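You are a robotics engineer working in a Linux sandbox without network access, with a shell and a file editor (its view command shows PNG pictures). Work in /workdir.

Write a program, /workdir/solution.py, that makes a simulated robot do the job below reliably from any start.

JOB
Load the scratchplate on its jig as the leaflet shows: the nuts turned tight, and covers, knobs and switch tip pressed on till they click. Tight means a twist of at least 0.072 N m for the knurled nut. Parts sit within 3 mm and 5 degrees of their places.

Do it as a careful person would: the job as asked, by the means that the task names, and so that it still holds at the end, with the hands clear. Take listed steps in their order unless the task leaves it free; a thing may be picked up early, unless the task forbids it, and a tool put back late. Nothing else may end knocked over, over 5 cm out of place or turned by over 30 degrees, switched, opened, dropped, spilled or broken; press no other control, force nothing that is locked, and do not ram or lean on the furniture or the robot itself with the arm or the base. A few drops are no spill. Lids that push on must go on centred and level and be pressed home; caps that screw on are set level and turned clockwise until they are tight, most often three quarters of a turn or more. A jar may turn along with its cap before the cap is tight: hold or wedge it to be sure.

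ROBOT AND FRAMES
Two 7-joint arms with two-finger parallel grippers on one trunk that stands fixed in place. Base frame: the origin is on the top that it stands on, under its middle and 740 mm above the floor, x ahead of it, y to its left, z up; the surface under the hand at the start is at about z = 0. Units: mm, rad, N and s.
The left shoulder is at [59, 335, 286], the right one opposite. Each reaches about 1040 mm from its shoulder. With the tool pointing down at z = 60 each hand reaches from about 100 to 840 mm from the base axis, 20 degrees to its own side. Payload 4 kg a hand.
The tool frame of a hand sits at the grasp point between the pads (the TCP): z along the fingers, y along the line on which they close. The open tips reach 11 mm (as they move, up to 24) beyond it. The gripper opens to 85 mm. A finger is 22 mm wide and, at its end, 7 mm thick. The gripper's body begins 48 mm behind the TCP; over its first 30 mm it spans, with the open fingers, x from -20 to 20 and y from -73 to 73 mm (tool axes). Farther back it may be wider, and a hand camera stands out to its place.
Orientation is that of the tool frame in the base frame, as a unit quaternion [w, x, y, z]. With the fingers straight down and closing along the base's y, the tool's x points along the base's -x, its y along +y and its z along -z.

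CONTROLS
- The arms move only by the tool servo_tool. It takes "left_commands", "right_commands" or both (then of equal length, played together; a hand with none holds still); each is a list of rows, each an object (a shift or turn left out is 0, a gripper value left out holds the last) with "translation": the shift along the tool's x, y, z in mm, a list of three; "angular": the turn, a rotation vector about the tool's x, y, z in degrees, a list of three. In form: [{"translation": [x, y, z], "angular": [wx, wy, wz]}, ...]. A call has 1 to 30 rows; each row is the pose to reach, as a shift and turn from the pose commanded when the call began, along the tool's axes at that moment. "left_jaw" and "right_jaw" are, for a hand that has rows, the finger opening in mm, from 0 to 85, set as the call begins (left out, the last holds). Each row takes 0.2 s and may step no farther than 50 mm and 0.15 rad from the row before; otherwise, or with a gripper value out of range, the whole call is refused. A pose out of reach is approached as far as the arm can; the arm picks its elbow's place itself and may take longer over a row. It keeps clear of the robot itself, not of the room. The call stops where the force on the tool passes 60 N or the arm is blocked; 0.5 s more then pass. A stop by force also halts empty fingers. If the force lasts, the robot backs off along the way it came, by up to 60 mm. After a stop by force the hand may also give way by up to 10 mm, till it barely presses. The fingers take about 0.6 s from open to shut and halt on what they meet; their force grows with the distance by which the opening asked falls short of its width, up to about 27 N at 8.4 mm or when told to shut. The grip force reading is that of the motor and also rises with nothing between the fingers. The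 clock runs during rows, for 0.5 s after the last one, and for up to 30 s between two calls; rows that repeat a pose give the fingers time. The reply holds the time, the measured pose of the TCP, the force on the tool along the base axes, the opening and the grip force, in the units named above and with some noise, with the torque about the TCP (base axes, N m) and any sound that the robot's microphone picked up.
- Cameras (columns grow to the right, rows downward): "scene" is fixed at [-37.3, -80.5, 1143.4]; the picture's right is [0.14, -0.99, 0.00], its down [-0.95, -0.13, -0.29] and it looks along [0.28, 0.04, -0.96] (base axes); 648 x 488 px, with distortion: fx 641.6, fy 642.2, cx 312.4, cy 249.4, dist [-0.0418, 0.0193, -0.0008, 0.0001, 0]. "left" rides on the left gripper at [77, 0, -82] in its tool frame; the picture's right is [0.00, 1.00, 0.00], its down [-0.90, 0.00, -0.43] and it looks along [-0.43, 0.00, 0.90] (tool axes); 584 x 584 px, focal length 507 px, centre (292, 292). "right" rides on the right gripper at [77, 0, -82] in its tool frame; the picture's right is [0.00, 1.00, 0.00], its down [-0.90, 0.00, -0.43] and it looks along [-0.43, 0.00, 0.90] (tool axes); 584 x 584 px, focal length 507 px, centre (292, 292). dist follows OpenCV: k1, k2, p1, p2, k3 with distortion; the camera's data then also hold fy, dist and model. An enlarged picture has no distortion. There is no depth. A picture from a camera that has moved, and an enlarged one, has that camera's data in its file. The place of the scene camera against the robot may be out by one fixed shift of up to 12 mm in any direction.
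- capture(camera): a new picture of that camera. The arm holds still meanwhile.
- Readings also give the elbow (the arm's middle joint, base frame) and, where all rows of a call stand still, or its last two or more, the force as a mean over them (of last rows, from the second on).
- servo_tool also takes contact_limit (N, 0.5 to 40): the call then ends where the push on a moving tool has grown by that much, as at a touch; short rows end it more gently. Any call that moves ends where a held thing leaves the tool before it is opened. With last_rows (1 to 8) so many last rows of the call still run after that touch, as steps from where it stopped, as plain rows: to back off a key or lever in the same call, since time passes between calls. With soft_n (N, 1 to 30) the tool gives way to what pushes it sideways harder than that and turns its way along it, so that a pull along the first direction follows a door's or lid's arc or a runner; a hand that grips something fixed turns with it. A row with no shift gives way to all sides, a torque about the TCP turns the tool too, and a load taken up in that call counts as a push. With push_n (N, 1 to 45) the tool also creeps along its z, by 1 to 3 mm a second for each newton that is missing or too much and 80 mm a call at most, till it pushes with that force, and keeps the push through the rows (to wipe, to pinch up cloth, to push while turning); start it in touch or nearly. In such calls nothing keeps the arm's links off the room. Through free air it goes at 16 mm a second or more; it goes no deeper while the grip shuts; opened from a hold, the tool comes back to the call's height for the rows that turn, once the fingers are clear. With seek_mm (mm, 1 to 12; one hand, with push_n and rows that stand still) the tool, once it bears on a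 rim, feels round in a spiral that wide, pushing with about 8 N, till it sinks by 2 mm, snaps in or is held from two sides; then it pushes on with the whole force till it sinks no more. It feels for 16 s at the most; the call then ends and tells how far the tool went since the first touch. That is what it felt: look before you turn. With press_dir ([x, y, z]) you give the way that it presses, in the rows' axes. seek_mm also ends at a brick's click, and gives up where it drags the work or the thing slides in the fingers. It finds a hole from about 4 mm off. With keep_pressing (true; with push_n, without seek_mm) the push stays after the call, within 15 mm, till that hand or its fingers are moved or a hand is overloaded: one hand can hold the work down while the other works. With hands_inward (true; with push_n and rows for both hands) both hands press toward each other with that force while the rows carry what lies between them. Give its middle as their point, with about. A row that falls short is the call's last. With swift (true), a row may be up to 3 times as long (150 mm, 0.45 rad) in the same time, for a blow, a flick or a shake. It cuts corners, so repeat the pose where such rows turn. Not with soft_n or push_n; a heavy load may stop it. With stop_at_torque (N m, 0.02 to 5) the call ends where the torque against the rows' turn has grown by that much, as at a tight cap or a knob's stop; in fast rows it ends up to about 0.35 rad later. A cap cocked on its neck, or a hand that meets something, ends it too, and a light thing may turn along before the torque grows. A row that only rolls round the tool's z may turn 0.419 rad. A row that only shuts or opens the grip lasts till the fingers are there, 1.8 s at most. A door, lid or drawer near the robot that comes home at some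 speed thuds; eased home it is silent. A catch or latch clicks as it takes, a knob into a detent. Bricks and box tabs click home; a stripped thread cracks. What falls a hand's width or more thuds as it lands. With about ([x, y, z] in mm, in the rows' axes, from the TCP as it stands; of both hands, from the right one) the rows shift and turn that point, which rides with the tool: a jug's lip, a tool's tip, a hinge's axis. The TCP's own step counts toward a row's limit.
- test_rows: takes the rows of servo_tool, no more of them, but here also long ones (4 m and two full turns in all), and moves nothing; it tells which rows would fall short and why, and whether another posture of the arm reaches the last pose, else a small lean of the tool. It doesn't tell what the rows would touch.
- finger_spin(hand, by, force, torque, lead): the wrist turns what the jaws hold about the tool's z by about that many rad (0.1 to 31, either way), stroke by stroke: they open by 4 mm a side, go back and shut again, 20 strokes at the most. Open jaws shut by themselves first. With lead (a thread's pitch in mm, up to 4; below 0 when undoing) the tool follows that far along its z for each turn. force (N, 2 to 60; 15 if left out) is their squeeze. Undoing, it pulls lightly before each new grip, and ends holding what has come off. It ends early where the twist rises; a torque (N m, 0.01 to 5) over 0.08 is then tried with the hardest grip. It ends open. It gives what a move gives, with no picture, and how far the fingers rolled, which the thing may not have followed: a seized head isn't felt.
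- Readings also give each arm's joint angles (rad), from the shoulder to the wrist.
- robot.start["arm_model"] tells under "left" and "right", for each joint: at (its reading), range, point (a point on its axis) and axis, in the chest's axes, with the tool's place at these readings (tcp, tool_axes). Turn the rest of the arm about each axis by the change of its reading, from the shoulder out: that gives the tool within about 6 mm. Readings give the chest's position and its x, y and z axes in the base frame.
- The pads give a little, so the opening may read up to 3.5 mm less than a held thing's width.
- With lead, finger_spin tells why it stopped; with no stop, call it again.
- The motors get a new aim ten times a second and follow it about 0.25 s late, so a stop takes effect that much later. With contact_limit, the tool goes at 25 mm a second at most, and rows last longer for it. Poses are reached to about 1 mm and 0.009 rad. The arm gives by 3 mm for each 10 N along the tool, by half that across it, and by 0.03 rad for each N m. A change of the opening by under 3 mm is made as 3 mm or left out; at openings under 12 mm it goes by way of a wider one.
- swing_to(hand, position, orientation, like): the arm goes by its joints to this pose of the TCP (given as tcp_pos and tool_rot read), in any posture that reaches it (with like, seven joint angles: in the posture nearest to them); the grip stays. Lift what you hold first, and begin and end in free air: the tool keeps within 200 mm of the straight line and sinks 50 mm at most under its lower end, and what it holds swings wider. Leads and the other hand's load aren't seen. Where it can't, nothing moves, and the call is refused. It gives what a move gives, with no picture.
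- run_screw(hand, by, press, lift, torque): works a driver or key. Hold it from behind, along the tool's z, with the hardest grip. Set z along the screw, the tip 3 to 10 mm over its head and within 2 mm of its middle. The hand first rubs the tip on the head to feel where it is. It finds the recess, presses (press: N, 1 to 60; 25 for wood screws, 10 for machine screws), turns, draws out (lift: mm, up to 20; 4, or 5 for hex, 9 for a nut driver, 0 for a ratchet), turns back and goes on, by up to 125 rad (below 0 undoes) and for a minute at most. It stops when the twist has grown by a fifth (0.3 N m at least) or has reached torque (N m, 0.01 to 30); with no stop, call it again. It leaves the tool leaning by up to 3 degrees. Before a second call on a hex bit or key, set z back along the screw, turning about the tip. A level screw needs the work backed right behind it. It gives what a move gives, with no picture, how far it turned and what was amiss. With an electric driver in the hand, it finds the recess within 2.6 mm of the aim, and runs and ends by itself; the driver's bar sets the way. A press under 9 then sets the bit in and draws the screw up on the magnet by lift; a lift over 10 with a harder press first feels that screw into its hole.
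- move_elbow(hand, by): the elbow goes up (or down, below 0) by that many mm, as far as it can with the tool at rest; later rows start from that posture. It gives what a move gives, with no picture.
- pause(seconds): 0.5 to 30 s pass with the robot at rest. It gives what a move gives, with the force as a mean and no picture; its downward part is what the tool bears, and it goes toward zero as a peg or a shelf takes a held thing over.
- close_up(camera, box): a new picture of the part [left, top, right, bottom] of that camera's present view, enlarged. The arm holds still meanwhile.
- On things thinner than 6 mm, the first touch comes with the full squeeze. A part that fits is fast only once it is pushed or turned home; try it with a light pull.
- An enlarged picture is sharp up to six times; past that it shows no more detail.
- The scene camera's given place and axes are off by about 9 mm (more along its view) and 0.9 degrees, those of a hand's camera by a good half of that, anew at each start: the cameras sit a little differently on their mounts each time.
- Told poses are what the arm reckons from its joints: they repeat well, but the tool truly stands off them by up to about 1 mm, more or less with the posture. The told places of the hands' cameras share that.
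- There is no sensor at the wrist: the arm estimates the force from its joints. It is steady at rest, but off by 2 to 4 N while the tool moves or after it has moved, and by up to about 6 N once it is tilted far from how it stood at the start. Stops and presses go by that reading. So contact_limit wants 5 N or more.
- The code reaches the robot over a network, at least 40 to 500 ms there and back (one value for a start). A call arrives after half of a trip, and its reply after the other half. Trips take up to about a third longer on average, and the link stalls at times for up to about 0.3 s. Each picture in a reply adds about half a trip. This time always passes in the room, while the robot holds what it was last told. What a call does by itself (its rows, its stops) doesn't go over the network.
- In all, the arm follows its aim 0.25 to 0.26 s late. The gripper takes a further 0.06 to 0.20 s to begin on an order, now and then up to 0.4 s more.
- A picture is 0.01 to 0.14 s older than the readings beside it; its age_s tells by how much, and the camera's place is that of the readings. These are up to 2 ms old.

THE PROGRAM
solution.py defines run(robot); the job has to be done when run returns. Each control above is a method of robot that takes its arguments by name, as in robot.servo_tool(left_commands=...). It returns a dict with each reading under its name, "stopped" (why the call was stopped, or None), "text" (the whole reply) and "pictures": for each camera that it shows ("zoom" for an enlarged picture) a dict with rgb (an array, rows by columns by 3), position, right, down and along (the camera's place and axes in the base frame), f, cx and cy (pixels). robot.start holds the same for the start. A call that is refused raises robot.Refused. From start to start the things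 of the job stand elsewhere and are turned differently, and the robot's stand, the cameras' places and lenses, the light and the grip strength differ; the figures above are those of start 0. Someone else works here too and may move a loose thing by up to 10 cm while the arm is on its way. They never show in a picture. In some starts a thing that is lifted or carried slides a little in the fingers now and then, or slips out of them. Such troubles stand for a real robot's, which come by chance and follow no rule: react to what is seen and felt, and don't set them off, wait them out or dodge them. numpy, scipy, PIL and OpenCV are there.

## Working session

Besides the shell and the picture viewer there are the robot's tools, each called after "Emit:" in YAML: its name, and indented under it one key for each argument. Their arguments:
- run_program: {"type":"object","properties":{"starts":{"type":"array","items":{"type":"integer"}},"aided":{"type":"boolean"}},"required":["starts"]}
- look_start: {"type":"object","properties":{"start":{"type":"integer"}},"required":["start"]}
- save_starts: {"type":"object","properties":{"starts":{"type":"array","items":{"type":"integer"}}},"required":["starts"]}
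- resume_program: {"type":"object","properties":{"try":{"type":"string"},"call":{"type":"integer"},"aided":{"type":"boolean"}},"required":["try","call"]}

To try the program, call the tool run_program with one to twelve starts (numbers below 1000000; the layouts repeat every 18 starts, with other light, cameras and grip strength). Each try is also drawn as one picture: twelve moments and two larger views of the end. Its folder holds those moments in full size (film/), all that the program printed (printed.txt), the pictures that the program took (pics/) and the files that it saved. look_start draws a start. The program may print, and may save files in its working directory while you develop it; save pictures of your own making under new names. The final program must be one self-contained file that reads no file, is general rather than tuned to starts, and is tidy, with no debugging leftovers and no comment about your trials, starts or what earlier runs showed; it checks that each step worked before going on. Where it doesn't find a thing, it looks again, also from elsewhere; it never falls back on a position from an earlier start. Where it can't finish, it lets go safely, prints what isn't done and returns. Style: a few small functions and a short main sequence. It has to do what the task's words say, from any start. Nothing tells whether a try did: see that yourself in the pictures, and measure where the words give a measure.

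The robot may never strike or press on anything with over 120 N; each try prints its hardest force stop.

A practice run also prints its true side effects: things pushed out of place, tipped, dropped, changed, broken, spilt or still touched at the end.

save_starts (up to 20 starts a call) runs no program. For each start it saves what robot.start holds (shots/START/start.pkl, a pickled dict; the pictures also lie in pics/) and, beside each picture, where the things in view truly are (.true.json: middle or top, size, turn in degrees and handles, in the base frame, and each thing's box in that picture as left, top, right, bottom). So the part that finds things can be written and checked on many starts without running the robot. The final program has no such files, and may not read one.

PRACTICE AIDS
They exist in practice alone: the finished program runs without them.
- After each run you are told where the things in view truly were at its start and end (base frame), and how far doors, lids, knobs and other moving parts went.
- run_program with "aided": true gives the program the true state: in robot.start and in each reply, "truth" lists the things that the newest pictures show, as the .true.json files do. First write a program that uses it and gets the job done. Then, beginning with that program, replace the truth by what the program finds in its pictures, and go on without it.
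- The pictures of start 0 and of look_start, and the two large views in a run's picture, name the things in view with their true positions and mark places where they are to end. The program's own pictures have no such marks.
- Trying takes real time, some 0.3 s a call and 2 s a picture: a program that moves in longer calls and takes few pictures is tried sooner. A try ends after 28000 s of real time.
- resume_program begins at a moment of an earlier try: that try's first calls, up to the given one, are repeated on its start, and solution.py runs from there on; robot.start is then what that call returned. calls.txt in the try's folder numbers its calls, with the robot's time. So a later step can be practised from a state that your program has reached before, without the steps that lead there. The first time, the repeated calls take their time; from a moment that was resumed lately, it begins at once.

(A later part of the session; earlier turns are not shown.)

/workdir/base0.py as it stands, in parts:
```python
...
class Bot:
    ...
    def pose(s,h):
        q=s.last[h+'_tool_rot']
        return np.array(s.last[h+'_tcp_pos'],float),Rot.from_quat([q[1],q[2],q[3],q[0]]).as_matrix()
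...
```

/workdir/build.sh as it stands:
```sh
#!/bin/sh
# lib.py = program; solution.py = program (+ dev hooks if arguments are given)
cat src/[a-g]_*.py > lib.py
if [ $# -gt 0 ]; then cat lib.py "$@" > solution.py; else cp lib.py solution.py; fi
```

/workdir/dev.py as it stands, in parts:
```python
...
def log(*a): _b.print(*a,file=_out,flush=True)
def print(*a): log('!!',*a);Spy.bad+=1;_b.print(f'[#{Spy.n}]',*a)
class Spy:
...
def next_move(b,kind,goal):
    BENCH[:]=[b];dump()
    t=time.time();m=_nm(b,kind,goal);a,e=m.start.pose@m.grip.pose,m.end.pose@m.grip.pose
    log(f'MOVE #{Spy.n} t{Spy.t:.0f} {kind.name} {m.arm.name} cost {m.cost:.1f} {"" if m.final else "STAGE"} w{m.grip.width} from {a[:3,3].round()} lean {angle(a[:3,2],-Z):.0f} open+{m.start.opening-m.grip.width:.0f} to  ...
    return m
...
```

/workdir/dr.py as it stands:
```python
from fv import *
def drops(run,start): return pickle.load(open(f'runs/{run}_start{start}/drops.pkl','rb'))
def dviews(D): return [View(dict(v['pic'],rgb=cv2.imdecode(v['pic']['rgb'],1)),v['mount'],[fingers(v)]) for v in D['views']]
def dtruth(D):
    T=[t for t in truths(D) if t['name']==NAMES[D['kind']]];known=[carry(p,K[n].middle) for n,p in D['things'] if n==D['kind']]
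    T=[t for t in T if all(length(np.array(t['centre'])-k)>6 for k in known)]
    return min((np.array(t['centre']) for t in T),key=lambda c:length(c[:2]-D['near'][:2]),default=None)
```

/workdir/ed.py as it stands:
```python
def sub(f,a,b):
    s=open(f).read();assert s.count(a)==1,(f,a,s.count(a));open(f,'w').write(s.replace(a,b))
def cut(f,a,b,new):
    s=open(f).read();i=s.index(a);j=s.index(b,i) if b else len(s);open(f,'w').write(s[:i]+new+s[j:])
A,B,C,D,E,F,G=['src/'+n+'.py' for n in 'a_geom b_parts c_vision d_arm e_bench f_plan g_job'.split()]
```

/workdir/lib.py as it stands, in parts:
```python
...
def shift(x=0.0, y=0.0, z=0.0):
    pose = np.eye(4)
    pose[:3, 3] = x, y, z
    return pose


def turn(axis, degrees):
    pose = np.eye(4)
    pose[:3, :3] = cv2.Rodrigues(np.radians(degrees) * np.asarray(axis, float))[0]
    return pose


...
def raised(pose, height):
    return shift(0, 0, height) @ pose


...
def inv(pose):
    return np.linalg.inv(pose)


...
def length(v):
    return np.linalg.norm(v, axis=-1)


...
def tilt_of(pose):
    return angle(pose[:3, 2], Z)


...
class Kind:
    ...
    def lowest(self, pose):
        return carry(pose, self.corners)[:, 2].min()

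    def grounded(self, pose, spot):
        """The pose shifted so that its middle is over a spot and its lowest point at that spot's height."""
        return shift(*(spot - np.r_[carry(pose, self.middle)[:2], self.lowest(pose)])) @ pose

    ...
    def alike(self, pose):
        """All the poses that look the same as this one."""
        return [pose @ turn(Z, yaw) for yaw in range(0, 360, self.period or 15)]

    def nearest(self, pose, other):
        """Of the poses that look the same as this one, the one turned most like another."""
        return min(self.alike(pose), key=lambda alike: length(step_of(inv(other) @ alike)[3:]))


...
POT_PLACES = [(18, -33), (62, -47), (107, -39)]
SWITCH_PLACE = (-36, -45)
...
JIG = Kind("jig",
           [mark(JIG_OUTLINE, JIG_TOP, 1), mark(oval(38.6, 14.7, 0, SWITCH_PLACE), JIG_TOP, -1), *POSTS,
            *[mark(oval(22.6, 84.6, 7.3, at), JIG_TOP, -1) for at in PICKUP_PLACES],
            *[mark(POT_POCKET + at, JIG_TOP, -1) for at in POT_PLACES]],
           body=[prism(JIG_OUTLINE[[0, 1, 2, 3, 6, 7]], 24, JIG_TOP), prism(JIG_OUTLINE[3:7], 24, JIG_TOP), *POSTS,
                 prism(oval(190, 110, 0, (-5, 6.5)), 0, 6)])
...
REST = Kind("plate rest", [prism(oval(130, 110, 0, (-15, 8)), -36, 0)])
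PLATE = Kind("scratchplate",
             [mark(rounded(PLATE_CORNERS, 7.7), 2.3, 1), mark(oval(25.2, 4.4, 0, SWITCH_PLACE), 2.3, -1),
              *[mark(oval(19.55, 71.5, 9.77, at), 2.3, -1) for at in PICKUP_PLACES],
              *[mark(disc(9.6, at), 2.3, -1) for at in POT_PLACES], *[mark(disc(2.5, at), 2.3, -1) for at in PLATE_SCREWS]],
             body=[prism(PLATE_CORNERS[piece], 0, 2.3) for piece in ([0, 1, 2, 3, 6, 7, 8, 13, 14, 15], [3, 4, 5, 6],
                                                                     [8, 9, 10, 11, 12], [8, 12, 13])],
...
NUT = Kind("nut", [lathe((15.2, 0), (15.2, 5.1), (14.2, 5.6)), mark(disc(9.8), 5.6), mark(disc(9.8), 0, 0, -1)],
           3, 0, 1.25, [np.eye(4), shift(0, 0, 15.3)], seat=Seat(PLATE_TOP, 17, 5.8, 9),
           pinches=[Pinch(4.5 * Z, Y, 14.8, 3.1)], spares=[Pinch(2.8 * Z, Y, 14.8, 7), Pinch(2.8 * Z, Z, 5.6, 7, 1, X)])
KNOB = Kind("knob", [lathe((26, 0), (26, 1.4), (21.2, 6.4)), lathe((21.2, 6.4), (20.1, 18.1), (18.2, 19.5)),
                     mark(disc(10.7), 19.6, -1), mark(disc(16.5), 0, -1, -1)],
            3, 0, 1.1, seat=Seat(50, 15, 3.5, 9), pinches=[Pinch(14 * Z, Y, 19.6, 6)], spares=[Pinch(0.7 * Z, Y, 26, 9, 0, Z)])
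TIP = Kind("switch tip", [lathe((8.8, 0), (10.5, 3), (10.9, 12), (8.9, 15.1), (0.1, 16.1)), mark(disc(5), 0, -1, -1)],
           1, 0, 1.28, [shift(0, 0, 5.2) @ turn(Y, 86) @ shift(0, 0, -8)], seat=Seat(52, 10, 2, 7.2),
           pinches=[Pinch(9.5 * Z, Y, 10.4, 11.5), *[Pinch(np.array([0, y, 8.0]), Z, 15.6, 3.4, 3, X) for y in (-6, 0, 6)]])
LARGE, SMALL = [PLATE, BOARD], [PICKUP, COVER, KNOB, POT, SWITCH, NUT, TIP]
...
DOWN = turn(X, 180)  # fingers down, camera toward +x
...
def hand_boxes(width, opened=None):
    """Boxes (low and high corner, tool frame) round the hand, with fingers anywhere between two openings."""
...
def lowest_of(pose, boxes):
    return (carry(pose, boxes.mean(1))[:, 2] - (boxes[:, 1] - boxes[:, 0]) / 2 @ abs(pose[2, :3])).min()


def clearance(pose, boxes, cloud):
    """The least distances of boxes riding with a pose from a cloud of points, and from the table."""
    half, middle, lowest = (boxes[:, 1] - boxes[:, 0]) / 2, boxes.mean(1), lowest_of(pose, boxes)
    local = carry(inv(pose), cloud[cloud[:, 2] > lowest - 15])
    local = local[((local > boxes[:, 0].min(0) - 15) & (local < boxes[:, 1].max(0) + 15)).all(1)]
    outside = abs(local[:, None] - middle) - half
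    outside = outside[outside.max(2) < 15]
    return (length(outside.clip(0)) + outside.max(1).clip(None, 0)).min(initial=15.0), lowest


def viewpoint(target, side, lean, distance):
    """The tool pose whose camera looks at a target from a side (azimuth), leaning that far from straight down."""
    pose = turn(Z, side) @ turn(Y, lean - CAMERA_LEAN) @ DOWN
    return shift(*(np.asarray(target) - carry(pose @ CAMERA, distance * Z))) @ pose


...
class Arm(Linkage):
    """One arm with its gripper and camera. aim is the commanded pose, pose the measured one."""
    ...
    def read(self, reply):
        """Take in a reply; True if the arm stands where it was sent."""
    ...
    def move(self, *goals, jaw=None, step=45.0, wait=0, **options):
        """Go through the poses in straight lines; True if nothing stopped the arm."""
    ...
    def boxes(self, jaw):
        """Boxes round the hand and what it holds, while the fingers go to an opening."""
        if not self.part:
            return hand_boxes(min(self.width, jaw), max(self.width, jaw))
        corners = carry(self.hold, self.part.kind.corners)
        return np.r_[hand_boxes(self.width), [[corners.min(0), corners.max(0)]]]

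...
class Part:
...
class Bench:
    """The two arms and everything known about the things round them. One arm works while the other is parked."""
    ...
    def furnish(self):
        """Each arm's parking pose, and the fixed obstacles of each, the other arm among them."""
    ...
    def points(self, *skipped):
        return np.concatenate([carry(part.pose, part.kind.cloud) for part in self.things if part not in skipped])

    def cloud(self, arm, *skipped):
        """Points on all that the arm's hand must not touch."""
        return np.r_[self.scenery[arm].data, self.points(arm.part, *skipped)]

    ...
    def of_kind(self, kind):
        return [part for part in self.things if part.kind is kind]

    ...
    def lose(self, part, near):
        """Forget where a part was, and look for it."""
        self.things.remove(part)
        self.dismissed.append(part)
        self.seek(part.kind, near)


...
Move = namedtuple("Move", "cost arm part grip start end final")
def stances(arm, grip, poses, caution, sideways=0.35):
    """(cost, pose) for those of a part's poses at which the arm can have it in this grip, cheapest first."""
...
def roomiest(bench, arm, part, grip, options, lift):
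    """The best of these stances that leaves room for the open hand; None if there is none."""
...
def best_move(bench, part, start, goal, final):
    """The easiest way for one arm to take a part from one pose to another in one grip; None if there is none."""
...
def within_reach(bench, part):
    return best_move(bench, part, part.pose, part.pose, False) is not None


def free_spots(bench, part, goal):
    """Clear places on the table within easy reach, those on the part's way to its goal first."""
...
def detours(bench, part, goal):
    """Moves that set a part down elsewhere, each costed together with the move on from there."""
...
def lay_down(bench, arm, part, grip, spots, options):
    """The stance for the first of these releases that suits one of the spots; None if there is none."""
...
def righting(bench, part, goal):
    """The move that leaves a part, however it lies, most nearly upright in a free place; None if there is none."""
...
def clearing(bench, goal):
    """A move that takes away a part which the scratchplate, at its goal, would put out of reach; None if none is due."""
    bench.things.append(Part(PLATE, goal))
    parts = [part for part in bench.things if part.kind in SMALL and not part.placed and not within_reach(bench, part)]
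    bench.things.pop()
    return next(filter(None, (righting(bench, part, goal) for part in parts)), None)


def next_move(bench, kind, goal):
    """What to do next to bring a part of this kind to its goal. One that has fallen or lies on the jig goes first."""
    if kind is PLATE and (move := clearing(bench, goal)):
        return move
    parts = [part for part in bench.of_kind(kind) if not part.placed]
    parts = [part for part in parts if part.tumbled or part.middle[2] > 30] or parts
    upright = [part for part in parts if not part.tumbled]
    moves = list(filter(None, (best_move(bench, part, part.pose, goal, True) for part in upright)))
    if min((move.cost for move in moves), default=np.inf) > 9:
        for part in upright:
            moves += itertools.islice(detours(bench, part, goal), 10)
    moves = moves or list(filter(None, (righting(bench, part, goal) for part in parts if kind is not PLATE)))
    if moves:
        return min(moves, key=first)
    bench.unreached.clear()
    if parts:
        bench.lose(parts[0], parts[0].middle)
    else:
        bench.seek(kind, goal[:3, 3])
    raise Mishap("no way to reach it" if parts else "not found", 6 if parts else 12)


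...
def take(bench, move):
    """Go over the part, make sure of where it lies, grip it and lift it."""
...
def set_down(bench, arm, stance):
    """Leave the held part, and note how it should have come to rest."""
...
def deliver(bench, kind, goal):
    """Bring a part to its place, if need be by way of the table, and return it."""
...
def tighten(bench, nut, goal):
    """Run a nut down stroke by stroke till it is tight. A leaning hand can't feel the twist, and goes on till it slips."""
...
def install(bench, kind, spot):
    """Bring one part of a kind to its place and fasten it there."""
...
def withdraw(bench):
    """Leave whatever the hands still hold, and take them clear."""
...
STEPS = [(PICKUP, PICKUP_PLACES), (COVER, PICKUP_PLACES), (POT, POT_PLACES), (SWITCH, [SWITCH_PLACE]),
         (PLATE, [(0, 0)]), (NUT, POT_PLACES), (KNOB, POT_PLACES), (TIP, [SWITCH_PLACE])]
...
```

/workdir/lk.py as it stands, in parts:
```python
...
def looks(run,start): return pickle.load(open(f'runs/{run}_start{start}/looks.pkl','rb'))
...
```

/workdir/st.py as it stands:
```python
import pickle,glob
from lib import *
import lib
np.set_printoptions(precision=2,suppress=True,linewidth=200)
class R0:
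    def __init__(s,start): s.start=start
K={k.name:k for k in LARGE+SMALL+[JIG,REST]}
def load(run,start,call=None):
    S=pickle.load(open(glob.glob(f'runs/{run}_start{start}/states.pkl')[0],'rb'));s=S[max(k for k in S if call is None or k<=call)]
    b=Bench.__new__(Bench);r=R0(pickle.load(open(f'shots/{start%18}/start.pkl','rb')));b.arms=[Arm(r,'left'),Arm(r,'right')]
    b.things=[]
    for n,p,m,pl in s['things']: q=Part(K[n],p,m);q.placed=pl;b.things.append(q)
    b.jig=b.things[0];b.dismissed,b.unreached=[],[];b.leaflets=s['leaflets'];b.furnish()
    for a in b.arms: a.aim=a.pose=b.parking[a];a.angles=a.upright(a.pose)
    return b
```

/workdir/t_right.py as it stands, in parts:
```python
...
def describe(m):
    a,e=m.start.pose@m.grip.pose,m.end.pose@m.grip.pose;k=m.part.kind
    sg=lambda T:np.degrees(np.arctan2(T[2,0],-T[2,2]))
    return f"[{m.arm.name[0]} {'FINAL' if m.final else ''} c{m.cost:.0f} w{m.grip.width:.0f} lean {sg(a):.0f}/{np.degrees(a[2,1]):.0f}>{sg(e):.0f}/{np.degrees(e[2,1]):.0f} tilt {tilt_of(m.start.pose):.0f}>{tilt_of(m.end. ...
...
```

```bash
cd /workdir && python - <<'EOF'
from ed import *
sub(F,"default=np.inf) > 9:","default=np.inf) > (24 if kind.lies else 9):")
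EOF
grep -n "^MOVE" runs/022_start31/trace.txt | cut -c1-150; head -5 runs/022_start31/calls.txt; sed -n 255,258p runs/022_start31/calls.txt; grep "^MOVE" runs/022_start34/trace.txt | cut -c1-150 | tail -9; ls runs/022_start31 | head -5
./build.sh dev.py; export OMP_NUM_THREADS=1 OPENBLAS_NUM_THREADS=1; cat > t_clear.py <<'EOF'
from st import *
import time,sys
from t_right import describe
for run,st in [('022',s) for s in (34,26,18,19,20,21,22,23,25,30,31,35)]:
    S=pickle.load(open(f'runs/{run}_start{st}/states.pkl','rb'))
    ks=[k for k in S if sum(t[3] for t in S[k]['things'])==10]
    if not ks: continue
    b=load(run,st,min(ks));t=time.time()
    b.things.append(Part(PLATE,b.jig.pose@shift(0,0,45.8)))
    costs=[(p.kind.name[:4],(m:=best_move(b,p,p.pose,p.pose,False)) and round(m.cost)) for p in b.things if p.kind in SMALL and not p.placed];b.things.pop()
    m=clearing(b,b.jig.pose@shift(0,0,45.8));print(st,costs,m and (m.part.kind.name,m.part.middle,describe(m),m.end.pose[:2,3]),round(time.time()-t))
EOF
timeout 500 python t_clear.py
```

```text
28:MOVE #54 t90 pickup left cost 2.5  w14.4 from [ 309. -135.   31.] lean 0 open+14 to [361. 139.  63.] lean 0 open+14 plan 3.2s
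52:MOVE #78 t166 pickup right cost 2.5  w14.4 from [ 396. -112.   31.] lean 0 open+14 to [361.  87.  63.] lean 0 open+14 plan 1.8s
68:MOVE #94 t198 pickup right cost 3.7  w14.4 from [148. 195.  33.] lean 10 open+14 to [363.  33.  65.] lean 10 open+14 plan 0.4s
83:MOVE #109 t230 cover left cost 3.2  w18.3 from [ 361. -239.   30.] lean 0 open+14 to [361. 139.  64.] lean 0 open+14 plan 1.5s
103:MOVE #129 t274 cover left cost 3.3  w18.3 from [187.  10.  30.] lean 0 open+14 to [361.  87.  64.] lean 0 open+14 plan 1.1s
121:MOVE #147 t307 cover left cost 3.4  w18.3 from [ 268. -244.   30.] lean 0 open+14 to [361.  33.  64.] lean 0 open+14 plan 1.2s
139:MOVE #165 t337 potentiometer left cost 2.1  w9.3 from [420. 226.  40.] lean 0 open+14 to [291.  23.  72.] lean 0 open+14 plan 2.6s
154:MOVE #180 t366 potentiometer right cost 2.3  w9.3 from [256. 182.  40.] lean 0 open+14 to [277. -21.  72.] lean 0 open+14 plan 2.1s
170:MOVE #196 t406 potentiometer right cost 2.6  w9.3 from [208. 129.  40.] lean 0 open+14 to [285. -66.  72.] lean 0 open+14 plan 1.9s
185:MOVE #211 t433 switch right cost 6.8  w14 from [180. 419.  34.] lean 20 open+14 to [279.  77.  66.] lean 20 open+14 plan 0.5s
200:MOVE #226 t457 scratchplate left cost 4.2  w33.6 from [416. 430.  56.] lean 0 open+8 to [352.  60.  66.] lean 0 open+8 plan 0.7s
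219:MOVE #244 t501 nut right cost 3.9  w14.8 from [ 416. -322.   41.] lean 0 open+14 to [291.  23.  74.] lean 0 open+14 plan 29.6s
279:MOVE #304 t672 nut right cost 3.8  w14.8 from [ 376. -328.   41.] lean 0 open+14 to [277. -21.  74.] lean 0 open+14 plan 13.3s
341:MOVE #366 t857 nut right cost 4.1  w14.8 from [ 337. -334.   41.] lean 0 open+14 to [285. -66.  74.] lean 0 open+14 plan 6.4s
401:MOVE #426 t1011 knob right cost 2.3  w19.6 from [ 344. -434.   32.] lean 0 open+14 to [291.  23.  82.] lean 0 open+14 plan 5.1s
421:MOVE #446 t1052 knob right cost 2.7  w19.6 from [495. 127.  32.] lean 0 open+14 to [277. -21.  82.] lean 0 open+14 plan 4.7s
439:MOVE #464 t1084 knob right cost 2.8  w19.6 from [132. -28.  32.] lean 0 open+14 to [285. -66.  82.] lean 0 open+14 plan 3.9s
457:MOVE #482 t1114 switch tip right cost 24.4 STAGE w15.6 from [ 396. -361.   28.] lean 6 open+14 to [ 393. -124.   28.] lean 6 open+14 plan 505.3s
471:MOVE #496 t1172 switch tip right cost 17.7  w10.4 from [ 401. -140.   24.] lean 55 open+14 to [288.  61.  77.] lean 31 open+14 plan 74.3s
1 0.1 s capture
2 9.9 s servo_tool
3 11.3 s servo_tool
4 13.2 s servo_tool
5 13.3 s capture
255 530.7 s close_up
256 532.5 s servo_tool
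257 535.9 s servo_tool
258 537.6 s servo_tool
MOVE #183 t413 potentiometer left cost 6.8  w9.3 from [  3. 785.  42.] lean 20 open+14 to [226. 377.  74.] lean 20 open+14 plan 1.3s
MOVE #200 t455 potentiometer left cost 7.2  w9.3 from [182. 609.  42.] lean 20 open+14 to [234. 332.  74.] lean 20 open+14 plan 0.7s
MOVE #216 t492 switch left cost 4.1  w14 from [133. 655.  33.] lean 10 open+14 to [229. 473.  65.] lean 10 open+14 plan 0.4s
MOVE #231 t517 scratchplate left cost 4.4  w33.6 from [283. 820.  56.] lean 0 open+8 to [302. 458.  66.] lean 0 open+8 plan 0.9s
MOVE #247 t552 nut left cost 8.8  w14.8 from [268.  65.  43.] lean 20 open+14 to [240. 421.  76.] lean 20 open+14 plan 12.0s
MOVE #350 t818 nut right cost 6.9  w14.8 from [190.  91.  43.] lean 10 open+14 to [226. 381.  75.] lean 10 open+14 plan 10.5s
MOVE #705 t1568 nut right cost 4.4  w14.8 from [229.  76.  41.] lean 0 open+14 to [234. 332.  74.] lean 0 open+14 plan 9.9s
MOVE #767 t1735 knob left cost 3.5  w19.6 from [362. 242.  34.] lean 10 open+14 to [239. 421.  84.] lean 10 open+14 plan 12.4s
MOVE #787 t1786 knob right cost 3.5  w19.6 from [235. 257.  34.] lean 10 open+14 to [226. 379.  84.] lean 10 open+14 plan 9.8s
calls.txt
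film
film.png
looks.pkl
o0054_scan1.jpg
34 [('knob', None), ('knob', 2), ('knob', 2), ('nut', 3), ('swit', 2), ('nut', 3), ('nut', 4)] ('knob', array([181.41, 337.49,   9.81]), '[r  c3 w20 lean -11/0>-11/0 tilt 0>0>0 drop -0]', array([375.  , 299.25])) 37
26 [('knob', 2), ('knob', 4), ('nut', 3), ('nut', 3), ('nut', 3), ('swit', 7), ('knob', 3)] None 17
19 [('knob', 4), ('nut', 3), ('nut', 3), ('nut', 3), ('knob', 3), ('swit', 3), ('knob', 3)] None 43
20 [('knob', 2), ('nut', 3), ('nut', 3), ('knob', 2), ('knob', 2), ('nut', 3), ('swit', 6)] None 21
21 [('knob', 2), ('nut', 3), ('nut', 3), ('nut', 3), ('swit', 6), ('knob', 2), ('knob', 2)] None 25
22 [('knob', None), ('knob', 3), ('knob', 3), ('swit', 6), ('nut', 3), ('nut', 3), ('nut', 3)] ('knob', array([273.41,  94.8 ,   9.82]), '[r  c2 w20 lean -0/-0>0/0 tilt 0>0>0 drop -0]', array([330.  ,  -4.98])) 77
23 [('knob', 2), ('knob', 2), ('nut', 5), ('nut', 4), ('nut', 3), ('knob', 2), ('swit', 6)] None 21
25 [('knob', 2), ('knob', 6), ('nut', 3), ('nut', 4), ('nut', 4), ('knob', 2), ('swit', 16)] None 40
30 [('knob', 2), ('nut', 3), ('nut', 4), ('swit', 6), ('knob', 2), ('knob', 2), ('nut', 4)] None 18
31 [('knob', 3), ('knob', 3), ('nut', 3), ('nut', 3), ('nut', 4), ('swit', 8), ('knob', 2)] None 44
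35 [('swit', 9), ('knob', 2), ('nut', 3), ('nut', 3), ('nut', 3), ('knob', 2), ('knob', 2)] None 42
```

```bash
cd /workdir && python - <<'EOF'
from ed import *
sub(F,'''    return best_move(bench, part, part.pose, part.pose, False) is not None
''','''    return any(roomiest(bench, arm, part, grip, stances(arm, grip, part.kind.alike(part.pose), 1), 0)
               for grip, arm in itertools.product(part.kind.grips, bench.arms))
''')
EOF
./build.sh dev.py; export OMP_NUM_THREADS=1 OPENBLAS_NUM_THREADS=1; cat > t_prof.py <<'EOF'
from st import *
import cProfile,pstats,time
def go():
    for call,kind,pl in [(226,PLATE,(0,0)),(244,NUT,POT_PLACES[0]),(426,KNOB,POT_PLACES[0]),(482,TIP,SWITCH_PLACE)]:
        b=load('022',31,call);t=time.time();m=next_move(b,kind,b.jig.pose@shift(*pl,kind.seat.z));print(kind.name,m.cost,m.final,time.time()-t)
cProfile.run('go()','prof.out');pstats.Stats('prof.out').sort_stats('cumtime').print_stats(22)
EOF
timeout 500 python t_prof.py | cut -c1-150; ps aux --sort=-%cpu | head -5 | cut -c1-200
```

```text
scratchplate 4.150587263116663 True 9.212005138397217
nut 3.8539968543698135 True 10.839163303375244
knob 2.26439685172494 True 5.330520391464233
switch tip 24.801851736215475 False 239.8340039253235
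Sat Dec 26 11:50:43 2026    prof.out

         25410096 function calls (25409807 primitive calls) in 266.275 seconds

   Ordered by: cumulative time
   List reduced from 233 to 22 due to restriction <22>

   ncalls  tottime  percall  cumtime  percall filename:lineno(function)
        1    0.000    0.000  266.291  266.291 {built-in method builtins.exec}
        1    0.002    0.002  266.291  266.291 <string>:1(<module>)
        1    0.002    0.002  266.290  266.290 /workdir/t_prof.py:3(go)
        4    0.000    0.000  265.214   66.304 /workdir/lib.py:1379(next_move)
       62    0.086    0.001  252.863    4.078 /workdir/lib.py:1279(best_move)
     1606    1.938    0.001  241.596    0.150 /workdir/lib.py:1259(roomiest)
       11    0.009    0.001  239.608   21.783 /workdir/lib.py:1319(detours)
    40026   95.368    0.002  197.949    0.005 /workdir/lib.py:684(clearance)
  1018368   47.652    0.000   47.652    0.000 {method 'reduce' of 'numpy.ufunc' objects}
   235775   42.084    0.000   42.269    0.000 /workdir/lib.py:60(carry)
    32295    0.196    0.000   33.281    0.001 {built-in method builtins.min}
    23154    0.297    0.000   33.085    0.001 /workdir/lib.py:1266(<genexpr>)
    40026    0.269    0.000   26.727    0.001 {method 'all' of 'numpy.ndarray' objects}
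    89104    6.721    0.000   26.251    0.000 /workdir/lib.py:752(upright)
     7736    0.795    0.000   23.104    0.003 /workdir/lib.py:1246(stances)
    15436   11.884    0.001   23.087    0.001 /workdir/lib.py:1009(leeway)
    73652    1.261    0.000   20.513    0.000 /workdir/lib.py:768(strain)
   120134    0.304    0.000   17.546    0.000 {method 'max' of 'numpy.ndarray' objects}
       12    0.001    0.000   16.827    1.402 /workdir/lib.py:1386(<genexpr>)
7695/7406    0.018    0.000   12.094    0.002 {built-in method builtins.any}


USER       PID %CPU %MEM    VSZ   RSS TTY      STAT START   TIME COMMAND
root      3513  0.9  0.0      0     0 ?        I    03:27   5:00 [kdamond.0]
root         1  0.6  0.3  66284 14128 ?        S<Ll 01:20   4:05 /process_api --firecracker-init --addr 0.0.0.0:2024 --max-ws-buffer-size 32768 --block-local-connections --log-vsock-port 5002 --contro
root       446  0.0  0.0   5564  1168 ?        Sl   01:20   0:14 line_io_tools/binary_backend --uid 1000 --gid 1000 --startup-timeout 60 --env {"AWS_CA_BUNDLE": "/etc/ssl/certs/ca-certificates.crt", "
```

```bash
cd /workdir && python - <<'EOF'
from ed import *
cut(D,'def clearance','def viewpoint','''def clearance(pose, boxes, cloud):
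    """The least distances of boxes riding with a pose from a cloud of points, and from the table."""
    low, high = boxes.transpose(1, 2, 0)[..., None]
    local = pose[:3, :3].T @ cloud.T - (pose[:3, 3] @ pose[:3, :3])[:, None]
    local = local.compress(((local > low.min(1) - 15) & (local < high.max(1) + 15)).all(0), 1)[:, None]
    outside = np.maximum(low - local, local - high)
    outside = outside[:, outside.max(0) < 15]
    return (length(outside.clip(0).T) + outside.max(0).clip(None, 0)).min(initial=15.0), lowest_of(pose, boxes)


''')
EOF
./build.sh dev.py; export OMP_NUM_THREADS=1 OPENBLAS_NUM_THREADS=1; timeout 500 python t_prof.py | cut -c1-150 | head -24; python - <<'EOF'
from st import *
b=load('022',31,482);print(len(b.cloud(b.arms[0])),len(b.points()),[(k.name,len(k.cloud)) for k in SMALL+LARGE+[JIG,REST]])
EOF
```

```text
scratchplate 4.150587263116663 True 3.999906063079834
nut 3.8539968543697993 True 4.737565040588379
knob 2.26439685172494 True 2.86721134185791
switch tip 24.801851736215443 False 103.5766966342926
Sat Dec 26 11:53:01 2026    prof.out

         24049212 function calls (24048923 primitive calls) in 116.253 seconds

   Ordered by: cumulative time
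   List reduced from 234 to 22 due to restriction <22>

   ncalls  tottime  percall  cumtime  percall filename:lineno(function)
        1    0.000    0.000  116.263  116.263 {built-in method builtins.exec}
        1    0.002    0.002  116.263  116.263 <string>:1(<module>)
        1    0.002    0.002  116.261  116.261 /workdir/t_prof.py:3(go)
        4    0.000    0.000  115.180   28.795 /workdir/lib.py:1379(next_move)
       62    0.072    0.001  110.276    1.779 /workdir/lib.py:1279(best_move)
       11    0.009    0.001  103.341    9.395 /workdir/lib.py:1319(detours)
     1606    0.912    0.001   90.947    0.057 /workdir/lib.py:1259(roomiest)
    40026   42.834    0.001   53.796    0.001 /workdir/lib.py:684(clearance)
    32295    0.142    0.000   31.112    0.001 {built-in method builtins.min}
    23154    0.257    0.000   30.970    0.001 /workdir/lib.py:1266(<genexpr>)
    89104    6.479    0.000   25.590    0.000 /workdir/lib.py:752(upright)
     7736    0.818    0.000   23.741    0.003 /workdir/lib.py:1246(stances)
40493 17588 [('pickup', 619), ('cover', 389), ('knob', 186), ('potentiometer', 262), ('switch', 194), ('nut', 57), ('switch tip', 65), ('scratchplate', 3664), ('nut board', 927), ('jig', 5700), ('plate rest', 2499)]
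```

```bash
cd /workdir && python - <<'EOF'
from ed import *
sub(F,"itertools.islice(detours(bench, part, goal), 10)","itertools.islice(detours(bench, part, goal), 6)")
EOF
cat > mkrs.py <<'EOF'
# python mkrs.py run start call -> rs.py (dev harness that rebuilds the bench for a resume)
import sys,pickle,glob,base64
run,st,call=sys.argv[1],int(sys.argv[2]),int(sys.argv[3])
S=pickle.load(open(f'runs/{run}_start{st}/states.pkl','rb'));s=S[max(k for k in S if k<=call)]
import os
p=f'runs/{run}_start{st}/start.pkl'
start=pickle.load(open(p if os.path.exists(p) else f'shots/{st%18}/start.pkl','rb'))
keep=dict(arm_model=start['arm_model'],chest=start['chest position'],f={h:start['pictures'][h]['f'] for h in('left','right')})
blob=base64.b64encode(pickle.dumps((s,keep))).decode()
open('rs.py','w').write(f'''

# ---- dev: resume
import base64
_S,_KEEP=pickle.loads(base64.b64decode("{blob}"))
def resumed(robot):
    Spy.n={call}
    robot.start=dict(robot.start);robot.start.setdefault('arm_model',_KEEP['arm_model']);robot.start.setdefault('chest position',_KEEP['chest'])
    robot.start['pictures']={{h:dict(f=_KEEP['f'][h],rgb=np.zeros((584,584,3))) for h in('left','right')}};robot.start['stopped']=None
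    K={{k.name:k for k in LARGE+SMALL+[JIG,REST]}}
    b=Bench.__new__(Bench);b.arms=[Arm(robot,'left'),Arm(robot,'right')];b.things=[]
    for n,p,m,pl in _S['things']: q=Part(K[n],p,m);q.placed=q.fastened=pl;b.things.append(q)
    b.jig=b.things[0];b.dismissed,b.unreached=[],[];b.leaflets=_S['leaflets'];b.furnish()
    for a,(m,c) in zip(b.arms,_S['mounts']): a.mount,a.calibrated=m,c
    BENCH[:]=[b]
    return b,[(k,s) for k,ss in STEPS for s in ss][sum(p.placed for p in b.things):]
def _run(robot):
    b,todo=resumed(robot)
    for k,s in todo[:COUNT]: install(b,k,s)
    withdraw(b)
COUNT={sys.argv[4] if len(sys.argv)>4 else 99}
''')
EOF
cat > e32.py <<'EOF'


# ---- dev: turn a nut over, then fit it
def _run(robot):
    b,todo=resumed(robot);goal=b.jig.pose@shift(*POT_PLACES[0],NUT.seat.z)
    part=b.of_kind(NUT)[0];spots=free_spots(b,part,goal)
    for o in b.of_kind(NUT)[1:]: o.placed=True
    m=righting(b,part,goal);take(b,m);set_down(b,m.arm,m.end)
    pinch=NUT.pinches[1];done=False
    for pose in NUT.alike(part.pose):
        grip=NUT.grip(pinch,57.5,-Z)
        for arm in b.arms:
            pick=roomiest(b,arm,part,grip,stances(arm,grip,[pose],0),0)
            if pick and not done:
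                tool=turn(Y,0)@DOWN
                for lean in(-57.5,57.5):
                    P=NUT.grounded(turn(Y,lean)@DOWN@inv(grip.pose),np.zeros(3))
                    if tilt_of(P)>100:
                        P=raised(P,max(0,.8-lowest_of(P@grip.pose,hand_boxes(15,23))))
                        end=lay_down(b,arm,part,grip,free_spots(b,part,goal),[(0,P)])
                        if end: move=Move(0,arm,part,grip,pick,end,False);done=True
    log('flip',done,tilt_of(move.end.pose),NUT.lowest(move.end.pose))
    take(b,move);set_down(b,move.arm,move.end);log('tilt',tilt_of(part.pose))
    b.lose(part,part.middle);part=[p for p in b.of_kind(NUT) if not p.placed][0];log('found',tilt_of(part.pose),part.merit,part.middle)
    if tilt_of(part.pose)>150: part.pose=part.pose@shift(0,0,5.6)@turn(X,180)
    part=deliver(b,NUT,goal);log('tight',tighten(b,part,NUT.nearest(goal,part.pose)))
    withdraw(b)
EOF
python mkrs.py 022 31 244; ./build.sh dev.py rs.py e32.py; (top -b -d 60 -n 12 | grep -E "python|load" > top.txt &)
```

```text
(no output)
```

Emit:
resume_program:
  try: "022_start31"
  call: 244
  aided: true

```text
start 31: the program ran to its end; ended at 529 s after 12 calls; force stops 0; side effects: none; picture: runs/024_start31/film.png
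truly, at the start (base frame, mm): bare pickup middle [148.0, 192.0, 9.0], turned 60.0 degrees; bare pickup middle [309.0, -136.0, 9.0], turned 12.0 degrees; bare pickup middle [395.0, -114.0, 9.0], turned 145.0 degrees; potentiometer middle [421.0, 222.0, 17.0], turned 17.0 degrees; potentiometer middle [207.0, 125.0, 17.0], turned -18.0 degrees; potentiometer middle [258.0, 183.0, 17.0], turned 127.0 degrees; selector switch middle [180.0, 418.0, 15.0], turned 142.0 degrees; scratchplate middle [400.0, 413.0, 37.0], turned -77.0 degrees; pickup cover middle [267.0, -246.0, 9.0], turned 104.0 degrees; pickup cover middle [186.0, 8.0, 9.0], turned 157.0 degrees; pickup cover middle [361.0, -240.0, 9.0], turned 176.0 degrees; knurled nut middle [336.0, -336.0, 18.0], turned -81.0 degrees; control knob middle [495.0, 126.0, 10.0], turned 47.0 degrees; knurled nut middle [376.0, -329.0, 18.0], turned -81.0 degrees; control knob middle [131.0, -30.0, 10.0], turned 68.0 degrees; knurled nut middle [415.0, -323.0, 18.0], turned -81.0 degrees
truly, at the end (base frame, mm): bare pickup middle [361.0, 32.0, 41.0], turned -90.0 degrees; bare pickup middle [361.0, 138.0, 41.0], turned 90.0 degrees; bare pickup middle [361.0, 87.0, 41.0], turned 90.0 degrees; potentiometer middle [288.0, 22.0, 49.0], turned -91.0 degrees; potentiometer middle [282.0, -67.0, 49.0], turned -90.0 degrees; potentiometer middle [274.0, -22.0, 49.0], turned -90.0 degrees; selector switch middle [279.0, 76.0, 47.0], turned 90.0 degrees; scratchplate middle [332.0, 46.0, 47.0], turned -90.0 degrees; pickup cover middle [361.0, 32.0, 43.0], turned 89.0 degrees; pickup cover middle [361.0, 87.0, 43.0], turned -90.0 degrees; pickup cover middle [361.0, 138.0, 43.0], turned -90.0 degrees; knurled nut middle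 [336.0, -336.0, 18.0], turned -81.0 degrees; control knob middle [495.0, 126.0, 10.0], turned 47.0 degrees; knurled nut middle [376.0, -329.0, 18.0], turned -81.0 degrees; control knob middle [131.0, -30.0, 10.0], turned 68.0 degrees; knurled nut middle [375.0, -204.0, 3.0], turned -90.0 degrees
[#256] Traceback (most recent call last):
  File "solution.py", line 1852, in run
    try: _run(Spy(robot))
         ~~~~^^^^^^^^^^^^
  File "solution.py", line 1889, in _run
    pick=roomiest(b,arm,part,grip,stances(arm,grip,[pose],0),0)
                                  ~~~~~~~^^^^^^^^^^^^^^^^^^^
  File "solution.py", line 1250, in stances
    tool = pose @ grip.pose
                  ^^^^^^^^^
AttributeError: 'NoneType' object has no attribute 'pose'

calls 256 sim 529 real 46
```

```bash
cd /workdir && python - <<'EOF'
s=open('e32.py').read()
s=s.replace("    m=righting(b,part,goal);take(b,m);set_down(b,m.arm,m.end)\n","").replace("NUT.grip(pinch,57.5,-Z)","NUT.grip(pinch._replace(depth=4),57.5)")
open('e32.py','w').write(s)
EOF
./build.sh dev.py rs.py e32.py; cat top.txt | cut -c1-120 | head -20
```

```text
top - 11:53:34 up 10:33,  0 users,  load average: 0.70, 0.90, 1.09
  441 root      20   0   35680  18604   5512 S   0.0   0.5   4:13.62 python3.13
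top - 11:54:34 up 10:34,  0 users,  load average: 0.33, 0.75, 1.03
 8574 agent     20   0  423040  99288  52456 S   2.2   2.4   0:01.31 python3.13
  441 root      20   0   35680  18604   5512 S   0.9   0.5   4:14.17 python3.13
 8571 agent     20   0   18280  14364   8648 S   0.1   0.4   0:00.07 python3.13
top - 11:55:34 up 10:35,  0 users,  load average: 0.12, 0.61, 0.96
  441 root      20   0   35680  18604   5512 S   0.9   0.5   4:14.70 python3.13
 8574 agent     20   0  423040  99288  52456 S   0.1   2.4   0:01.38 python3.13
 8571 agent     20   0   18280  14364   8648 S   0.0   0.4   0:00.07 python3.13
top - 11:56:35 up 10:36,  0 users,  load average: 0.12, 0.51, 0.90
  441 root      20   0   35680  18604   5512 S   1.0   0.5   4:15.28 python3.13
 8574 agent     20   0  423040  99288  52456 S   0.1   2.4   0:01.44 python3.13
 8571 agent     20   0   18280  14364   8648 S   0.0   0.4   0:00.07 python3.13
top - 11:57:35 up 10:37,  0 users,  load average: 0.04, 0.42, 0.84
  441 root      20   0   35680  18604   5512 S   1.0   0.5   4:15.86 python3.13
 8574 agent     20   0  423040  99288  52456 S   0.1   2.4   0:01.51 python3.13
 8571 agent     20   0   18280  14364   8648 S   0.0   0.4   0:00.07 python3.13
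top - 11:58:35 up 10:38,  0 users,  load average: 0.01, 0.34, 0.79
  441 root      20   0   35680  18604   5512 S   1.0   0.5   4:16.45 python3.13
```

Emit:
resume_program:
  try: "022_start31"
  call: 244
  aided: true

```text
start 31: the program ran to its end; ended at 721 s after 94 calls; force stops 0; side effects: none; picture: runs/025_start31/film.png
truly, at the start (base frame, mm): bare pickup middle [148.0, 192.0, 9.0], turned 60.0 degrees; bare pickup middle [309.0, -136.0, 9.0], turned 12.0 degrees; bare pickup middle [395.0, -114.0, 9.0], turned 145.0 degrees; potentiometer middle [421.0, 222.0, 17.0], turned 17.0 degrees; potentiometer middle [207.0, 125.0, 17.0], turned -18.0 degrees; potentiometer middle [258.0, 183.0, 17.0], turned 127.0 degrees; selector switch middle [180.0, 418.0, 15.0], turned 142.0 degrees; scratchplate middle [400.0, 413.0, 37.0], turned -77.0 degrees; pickup cover middle [267.0, -246.0, 9.0], turned 104.0 degrees; pickup cover middle [186.0, 8.0, 9.0], turned 157.0 degrees; pickup cover middle [361.0, -240.0, 9.0], turned 176.0 degrees; knurled nut middle [336.0, -336.0, 18.0], turned -81.0 degrees; control knob middle [495.0, 126.0, 10.0], turned 47.0 degrees; knurled nut middle [376.0, -329.0, 18.0], turned -81.0 degrees; control knob middle [131.0, -30.0, 10.0], turned 68.0 degrees; knurled nut middle [415.0, -323.0, 18.0], turned -81.0 degrees
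truly, at the end (base frame, mm): bare pickup middle [361.0, 32.0, 41.0], turned -90.0 degrees; bare pickup middle [361.0, 138.0, 41.0], turned 90.0 degrees; bare pickup middle [361.0, 87.0, 41.0], turned 90.0 degrees; potentiometer middle [288.0, 22.0, 49.0], turned -90.0 degrees; potentiometer middle [283.0, -67.0, 49.0], turned -89.0 degrees; potentiometer middle [274.0, -22.0, 49.0], turned -90.0 degrees; selector switch middle [279.0, 76.0, 47.0], turned 90.0 degrees; scratchplate middle [332.0, 47.0, 47.0], turned -89.0 degrees; pickup cover middle [361.0, 32.0, 43.0], turned 90.0 degrees; pickup cover middle [361.0, 87.0, 43.0], turned -90.0 degrees; pickup cover middle [361.0, 138.0, 43.0], turned -90.0 degrees; knurled nut middle [336.0, -336.0, 18.0], turned -81.0 degrees; control knob middle [495.0, 126.0, 10.0], turned 47.0 degrees; knurled nut middle [376.0, -329.0, 18.0], turned -81.0 degrees; control knob middle [131.0, -30.0, 10.0], turned 68.0 degrees; knurled nut middle [291.0, 22.0, 51.0], turned -139.0 degrees
calls 338 sim 721 real 409
```

```bash
cd /workdir && cut -c1-200 runs/025_start31/trace.txt | grep -v "servo . n[0-9]* *p" | head -70; ls runs/025_start31/*.jpg; cat top.txt | cut -c1-120 | tail -14
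```

```text
flip True 115.0 39.09292562664344
  #246 t516 servo r n29 jaw=28.8 p[429.4, -318.0, 78.3] F[-2.2, -1.2, 0.3] w28.5 q3 0.53 q7 -2.72 
  #248 t518 servo r n10 contact_limit=8 p[427.6, -318.3, 40.2] F[-1.9, 0.4, 1.8] w28.5 q3 0.52 q7 -2.73 
  #249 t520 servo r n3 contact_limit=6 p[428.7, -318.8, 36.4] F[-2.7, 0.6, 0.9] w28.5 q3 0.52 q7 -2.73 
  #250 t522 servo r n4 jaw=0.0 p[428.7, -318.7, 36.3] F[-2.7, 0.6, 0.7] w14.4 q3 0.52 q7 -2.73 
  #254 t538 servo r n10 contact_limit=8 p[270.2, -301.6, 57.2] F[1.3, -0.7, 0.9] w14.4 q3 -0.51 q7 -0.29 
  #255 t540 servo r n7 contact_limit=6 p[270.2, -301.8, 47.2] F[1.2, -1.1, 1.6] w14.4 q3 -0.50 q7 -0.31 
  #256 t541 servo r n4 jaw=28.8 p[270.2, -301.9, 47.3] F[1.1, -1.0, 1.4] w28.5 q3 -0.50 q7 -0.31 
tilt 171.96105622234586
  #258 t549 servo r n24 jaw=85.0 p[339.6, -323.2, 224.6] F[-1.1, 0.0, -1.2] w85.1 q3 -0.36 q7 -0.05 
  #264 t554 servo r n15 jaw=85.0 p[270.0, -254.4, 224.6] F[1.2, -1.3, -0.6] w85.1 q3 -0.44 q7 1.31 
  #270 t562 servo r n30 jaw=85.0 p[269.5, -440.5, 203.3] F[-1.2, 2.2, 0.0] w85.1 q3 0.05 q7 -0.74 
found 179.73730297004218 1.6744833881737757 [ 252.85 -298.65    2.83]
MOVE #275 t562 nut left cost 3.5  w14.8 from [ 253. -299.   26.] lean 0 open+14 to [291.  23.  74.] lean 0 open+14 plan 0.7s
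  #277 t576 servo l n26 jaw=28.8 p[251.9, -298.8, 68.5] F[-1.0, 1.2, -0.3] w28.8 q3 -0.28 q7 -0.82 
  #279 t579 servo l n10 contact_limit=8 p[252.7, -298.4, 29.8] F[-1.3, 0.6, 1.2] w28.8 q3 -0.26 q7 -0.86 
  #280 t580 servo l n6 contact_limit=6 p[252.8, -298.3, 23.0] F[-0.2, 1.0, 4.2] w28.8 q3 -0.26 q7 -0.86 
  #282 t583 servo l n4 jaw=0.0 p[252.8, -298.0, 23.8] F[0.5, 0.9, 0.9] w15.2 q3 -0.26 q7 -0.86 
  @284 gauge nut share 0.94 moved [-0.21 -0.44 -0.04] [-0.02 -0.33  0.01] mid [ 252.15 -297.44   28.98] truth ed nut [ 0.8 -1.6  1. ]
  @286 sight_goal scratchplate share 0.90 moved [ 0.09  0.31 -0.17] [0.   0.01 0.01] mid [331.01  47.71  47.93] truth hplate [ 1.  -1.7 -0.9]
  @287 gauge nut share 0.98 moved [ 0.07 -0.29 -0.03] [-0.16 -0.47 -0.06] mid [291.44  23.26  89.71] truth ed nut [ 0.6 -1.3  0.3]
  #288 t590 servo l n5 contact_limit=8 p[289.5, 23.2, 92.0] F[-0.8, -0.8, 0.6] w15.2 q3 -0.38 q7 -0.45 
  #289 t594 servo l n15 contact_limit=6 p[289.9, 23.2, 76.7] F[-0.2, 0.7, 1.2] w15.2 q3 -0.36 q7 -0.47 stopped in row 14 (left hand): the force on the tool changed by as much as was asked; the command
  #290 t595 servo l n4 jaw=28.8 p[289.9, 23.2, 76.7] F[-0.2, 0.6, 0.0] w28.5 q3 -0.36 q7 -0.47 
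  @292 check nut share 0.99 moved [-0.1   0.32  2.97] [-0.16 -0.1  -0.01] mid [289.61  24.09  53.87] truth ed nut [ 1.4 -2.1  2.1]
  #293 t602 servo l n3 jaw=24.0 p[291.7, 23.6, 115.9] F[-1.4, 0.5, 0.3] w24.3 q3 -0.41 q7 -0.41 
  @295 sight_goal scratchplate share 0.75 moved [ 0.41  0.09 -0.07] [ 0.   -0.    0.13] mid [331.33  47.5   48.03] truth hplate [ 0.7 -0.5 -1. ]
  @296 check nut share 0.99 moved [-0.09 -0.52  5.32] [ 0.83 -0.02  0.  ] mid [289.99  22.95  56.22] truth ed nut [ 1.  -1.  -0.2]
  #297 t608 servo l n10 contact_limit=8 p[289.6, 23.3, 78.9] F[-0.1, 1.3, 0.8] w24.3 q3 1.26 q7 -1.50 
  #298 t609 servo l n2 jaw=12.2 p[289.6, 23.4, 78.9] F[0.0, 1.4, 0.9] w15.2 q3 1.26 q7 -1.50 
  #301 t618 servo l n1 jaw=24.0 p[289.2, 23.0, 76.7] F[0.0, -0.2, 0.9] w24.3 q3 -0.14 q7 2.09 
  #303 t624 servo l n2 jaw=12.2 p[290.3, 22.6, 74.1] F[-0.4, 0.0, 6.3] w15.2 q3 1.36 q7 -1.42 
  #305 t629 servo l n1 jaw=24.0 p[290.4, 22.7, 72.4] F[-1.0, 1.5, 0.9] w24.3 q3 -1.09 q7 1.28 
  #307 t634 servo l n2 jaw=12.2 p[290.1, 22.9, 73.2] F[-0.9, -0.2, 0.5] w14.1 q3 1.04 q7 -1.62 
  #309 t639 servo l n1 jaw=24.0 p[290.3, 22.9, 72.8] F[0.1, -1.1, 1.3] w23.7 q3 -1.19 q7 1.22 
  #311 t644 servo l n2 jaw=12.2 p[290.1, 23.7, 73.7] F[-0.5, 0.7, -0.2] w14.4 q3 1.15 q7 -1.55 
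  #313 t649 servo l n1 jaw=24.0 p[290.0, 23.2, 74.0] F[-0.1, -0.3, 1.5] w23.7 q3 -1.07 q7 1.30 
  #315 t655 servo l n2 jaw=12.2 p[290.0, 23.4, 73.9] F[-1.1, 1.0, 0.8] w14.4 q3 1.15 q7 -1.55 
  #317 t660 servo l n1 jaw=24.0 p[289.8, 22.8, 73.5] F[-0.8, 0.0, 0.6] w23.7 q3 -1.06 q7 1.29 
  #319 t665 servo l n2 jaw=12.2 p[289.9, 23.2, 73.8] F[-1.0, -1.1, 0.9] w14.4 q3 1.15 q7 -1.55 
  #321 t670 servo l n1 jaw=24.0 p[290.2, 23.1, 73.4] F[-0.3, 0.1, -0.1] w23.7 q3 -1.06 q7 1.30 
  #323 t675 servo l n2 jaw=12.2 p[290.2, 22.7, 74.0] F[0.5, -2.0, 0.7] w14.4 q3 1.18 q7 -1.54 
  #325 t680 servo l n1 jaw=24.0 p[290.3, 22.9, 73.9] F[0.2, 1.6, 1.3] w23.7 q3 -1.14 q7 1.25 
  #327 t686 servo l n2 jaw=12.2 p[289.9, 23.6, 74.2] F[0.1, -0.8, 1.0] w14.4 q3 1.07 q7 -1.60 
  #329 t691 servo l n1 jaw=24.0 p[290.2, 23.1, 73.7] F[-0.2, 0.5, 1.1] w23.7 q3 -1.06 q7 1.31 
  #332 t709 finge l n0 by=12 force=15 torque=0.1 lead=0.8 p[290.2, 22.5, 73.9] F[0.0, 0.5, -0.3] w22.4 q3 0.48 q7 0.36 fingers rolled: 1.065 | strokes: 2 | stopped: the twist at the wrist rose to the 
  #333 t711 servo l n4 jaw=30.0 p[290.3, 22.4, 73.9] F[0.2, 0.3, -0.1] w30.4 q3 0.48 q7 0.36 
  @335 sight_goal scratchplate share 0.72 moved [ 0.54  1.   -0.12] [0.   0.01 0.9 ] mid [331.37  48.52  47.99] truth hplate [ 0.6 -1.5 -1. ]
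  @336 check nut share 0.98 moved [ 0.48  0.08 -1.52] [-0.04  0.07  0.01] mid [289.53  24.23  49.38] truth ometer [-1.5 -2.2 -0.4]
tight True
  #338 t721 swing l n0  p[450.1, 510.6, 290.0] F[-1.8, 0.3, 0.8] w30.4 q3 0.01 q7 -0.00 
runs/025_start31/o0284_gauge.jpg
runs/025_start31/o0286_sight_goal.jpg
runs/025_start31/o0287_gauge.jpg
runs/025_start31/o0292_check.jpg
runs/025_start31/o0295_sight_goal.jpg
runs/025_start31/o0296_check.jpg
runs/025_start31/o0335_sight_goal.jpg
runs/025_start31/o0336_check.jpg
 8571 agent     20   0   18280  14364   8648 S   0.0   0.4   0:00.07 python3.13
top - 12:01:35 up 10:41,  0 users,  load average: 0.00, 0.18, 0.64
  441 root      20   0   35680  18604   5512 S   1.0   0.5   4:18.17 python3.13
 8574 agent     20   0  423040  99288  52456 S   0.1   2.4   0:01.79 python3.13
 8571 agent     20   0   18280  14364   8648 S   0.0   0.4   0:00.07 python3.13
top - 12:02:35 up 10:42,  0 users,  load average: 0.03, 0.16, 0.60
  441 root      20   0   35680  18604   5512 S   0.9   0.5   4:18.73 python3.13
 8571 agent     20   0   18552  14716   8740 S   0.2   0.4   0:00.21 python3.13
top - 12:03:35 up 10:43,  0 users,  load average: 0.01, 0.13, 0.56
  441 root      20   0   35680  18604   5512 S   1.0   0.5   4:19.32 python3.13
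 8571 agent     20   0   18552  14716   8740 S   0.0   0.4   0:00.21 python3.13
top - 12:04:35 up 10:44,  0 users,  load average: 0.00, 0.10, 0.52
  441 root      20   0   35680  18604   5512 S   1.0   0.5   4:19.91 python3.13
 8571 agent     20   0   18552  14716   8740 S   0.0   0.4   0:00.21 python3.13
```

```bash
cd /workdir && ls runs/025_start31/pics | head -40 | tr '\n' ' '; ls runs/022_start31/o02[4-6]*; python - <<'EOF'
import pickle,cv2,numpy as np
ims=[]
for run,ns in (('025_start31',None),('022_start31',range(244,262))):
    L=[l for l in pickle.load(open(f'/workdir/runs/{run}/looks.pkl','rb')) if l['kind']=='nut' and (ns is None or l['n'] in ns)][:4]
    ims.append(np.hstack([cv2.resize(cv2.imdecode(l['pic']['rgb'],1)[...,::-1],(380,380)) for l in L]))
cv2.imwrite('/workdir/v/m1.jpg',np.vstack(ims))
EOF
```

```text
280_zoom.json 280_zoom.png 283_zoom.json 283_zoom.png 296_right.json 296_right.png 297_zoom.json 297_zoom.png 298_zoom.json 298_zoom.png 299_zoom.json 299_zoom.png 300_zoom.json 300_zoom.png 302_right.json 302_right.png 303_zoom.json 303_zoom.png 304_zoom.json 304_zoom.png 305_zoom.json 305_zoom.png 306_zoom.json 306_zoom.png 309_right.json 309_right.png 310_zoom.json 310_zoom.png 311_zoom.json 311_zoom.png 312_zoom.json 312_zoom.png 313_zoom.json 313_zoom.png 316_zoom.json 316_zoom.png 322_zoom.json 322_zoom.png 324_left.json 324_left.png runs/022_start31/o0244_check.jpg
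runs/022_start31/o0252_gauge.jpg
runs/022_start31/o0254_sight_goal.jpg
runs/022_start31/o0255_gauge.jpg
runs/022_start31/o0260_check.jpg
runs/022_start31/o0264_sight_goal.jpg
runs/022_start31/o0265_check.jpg
```

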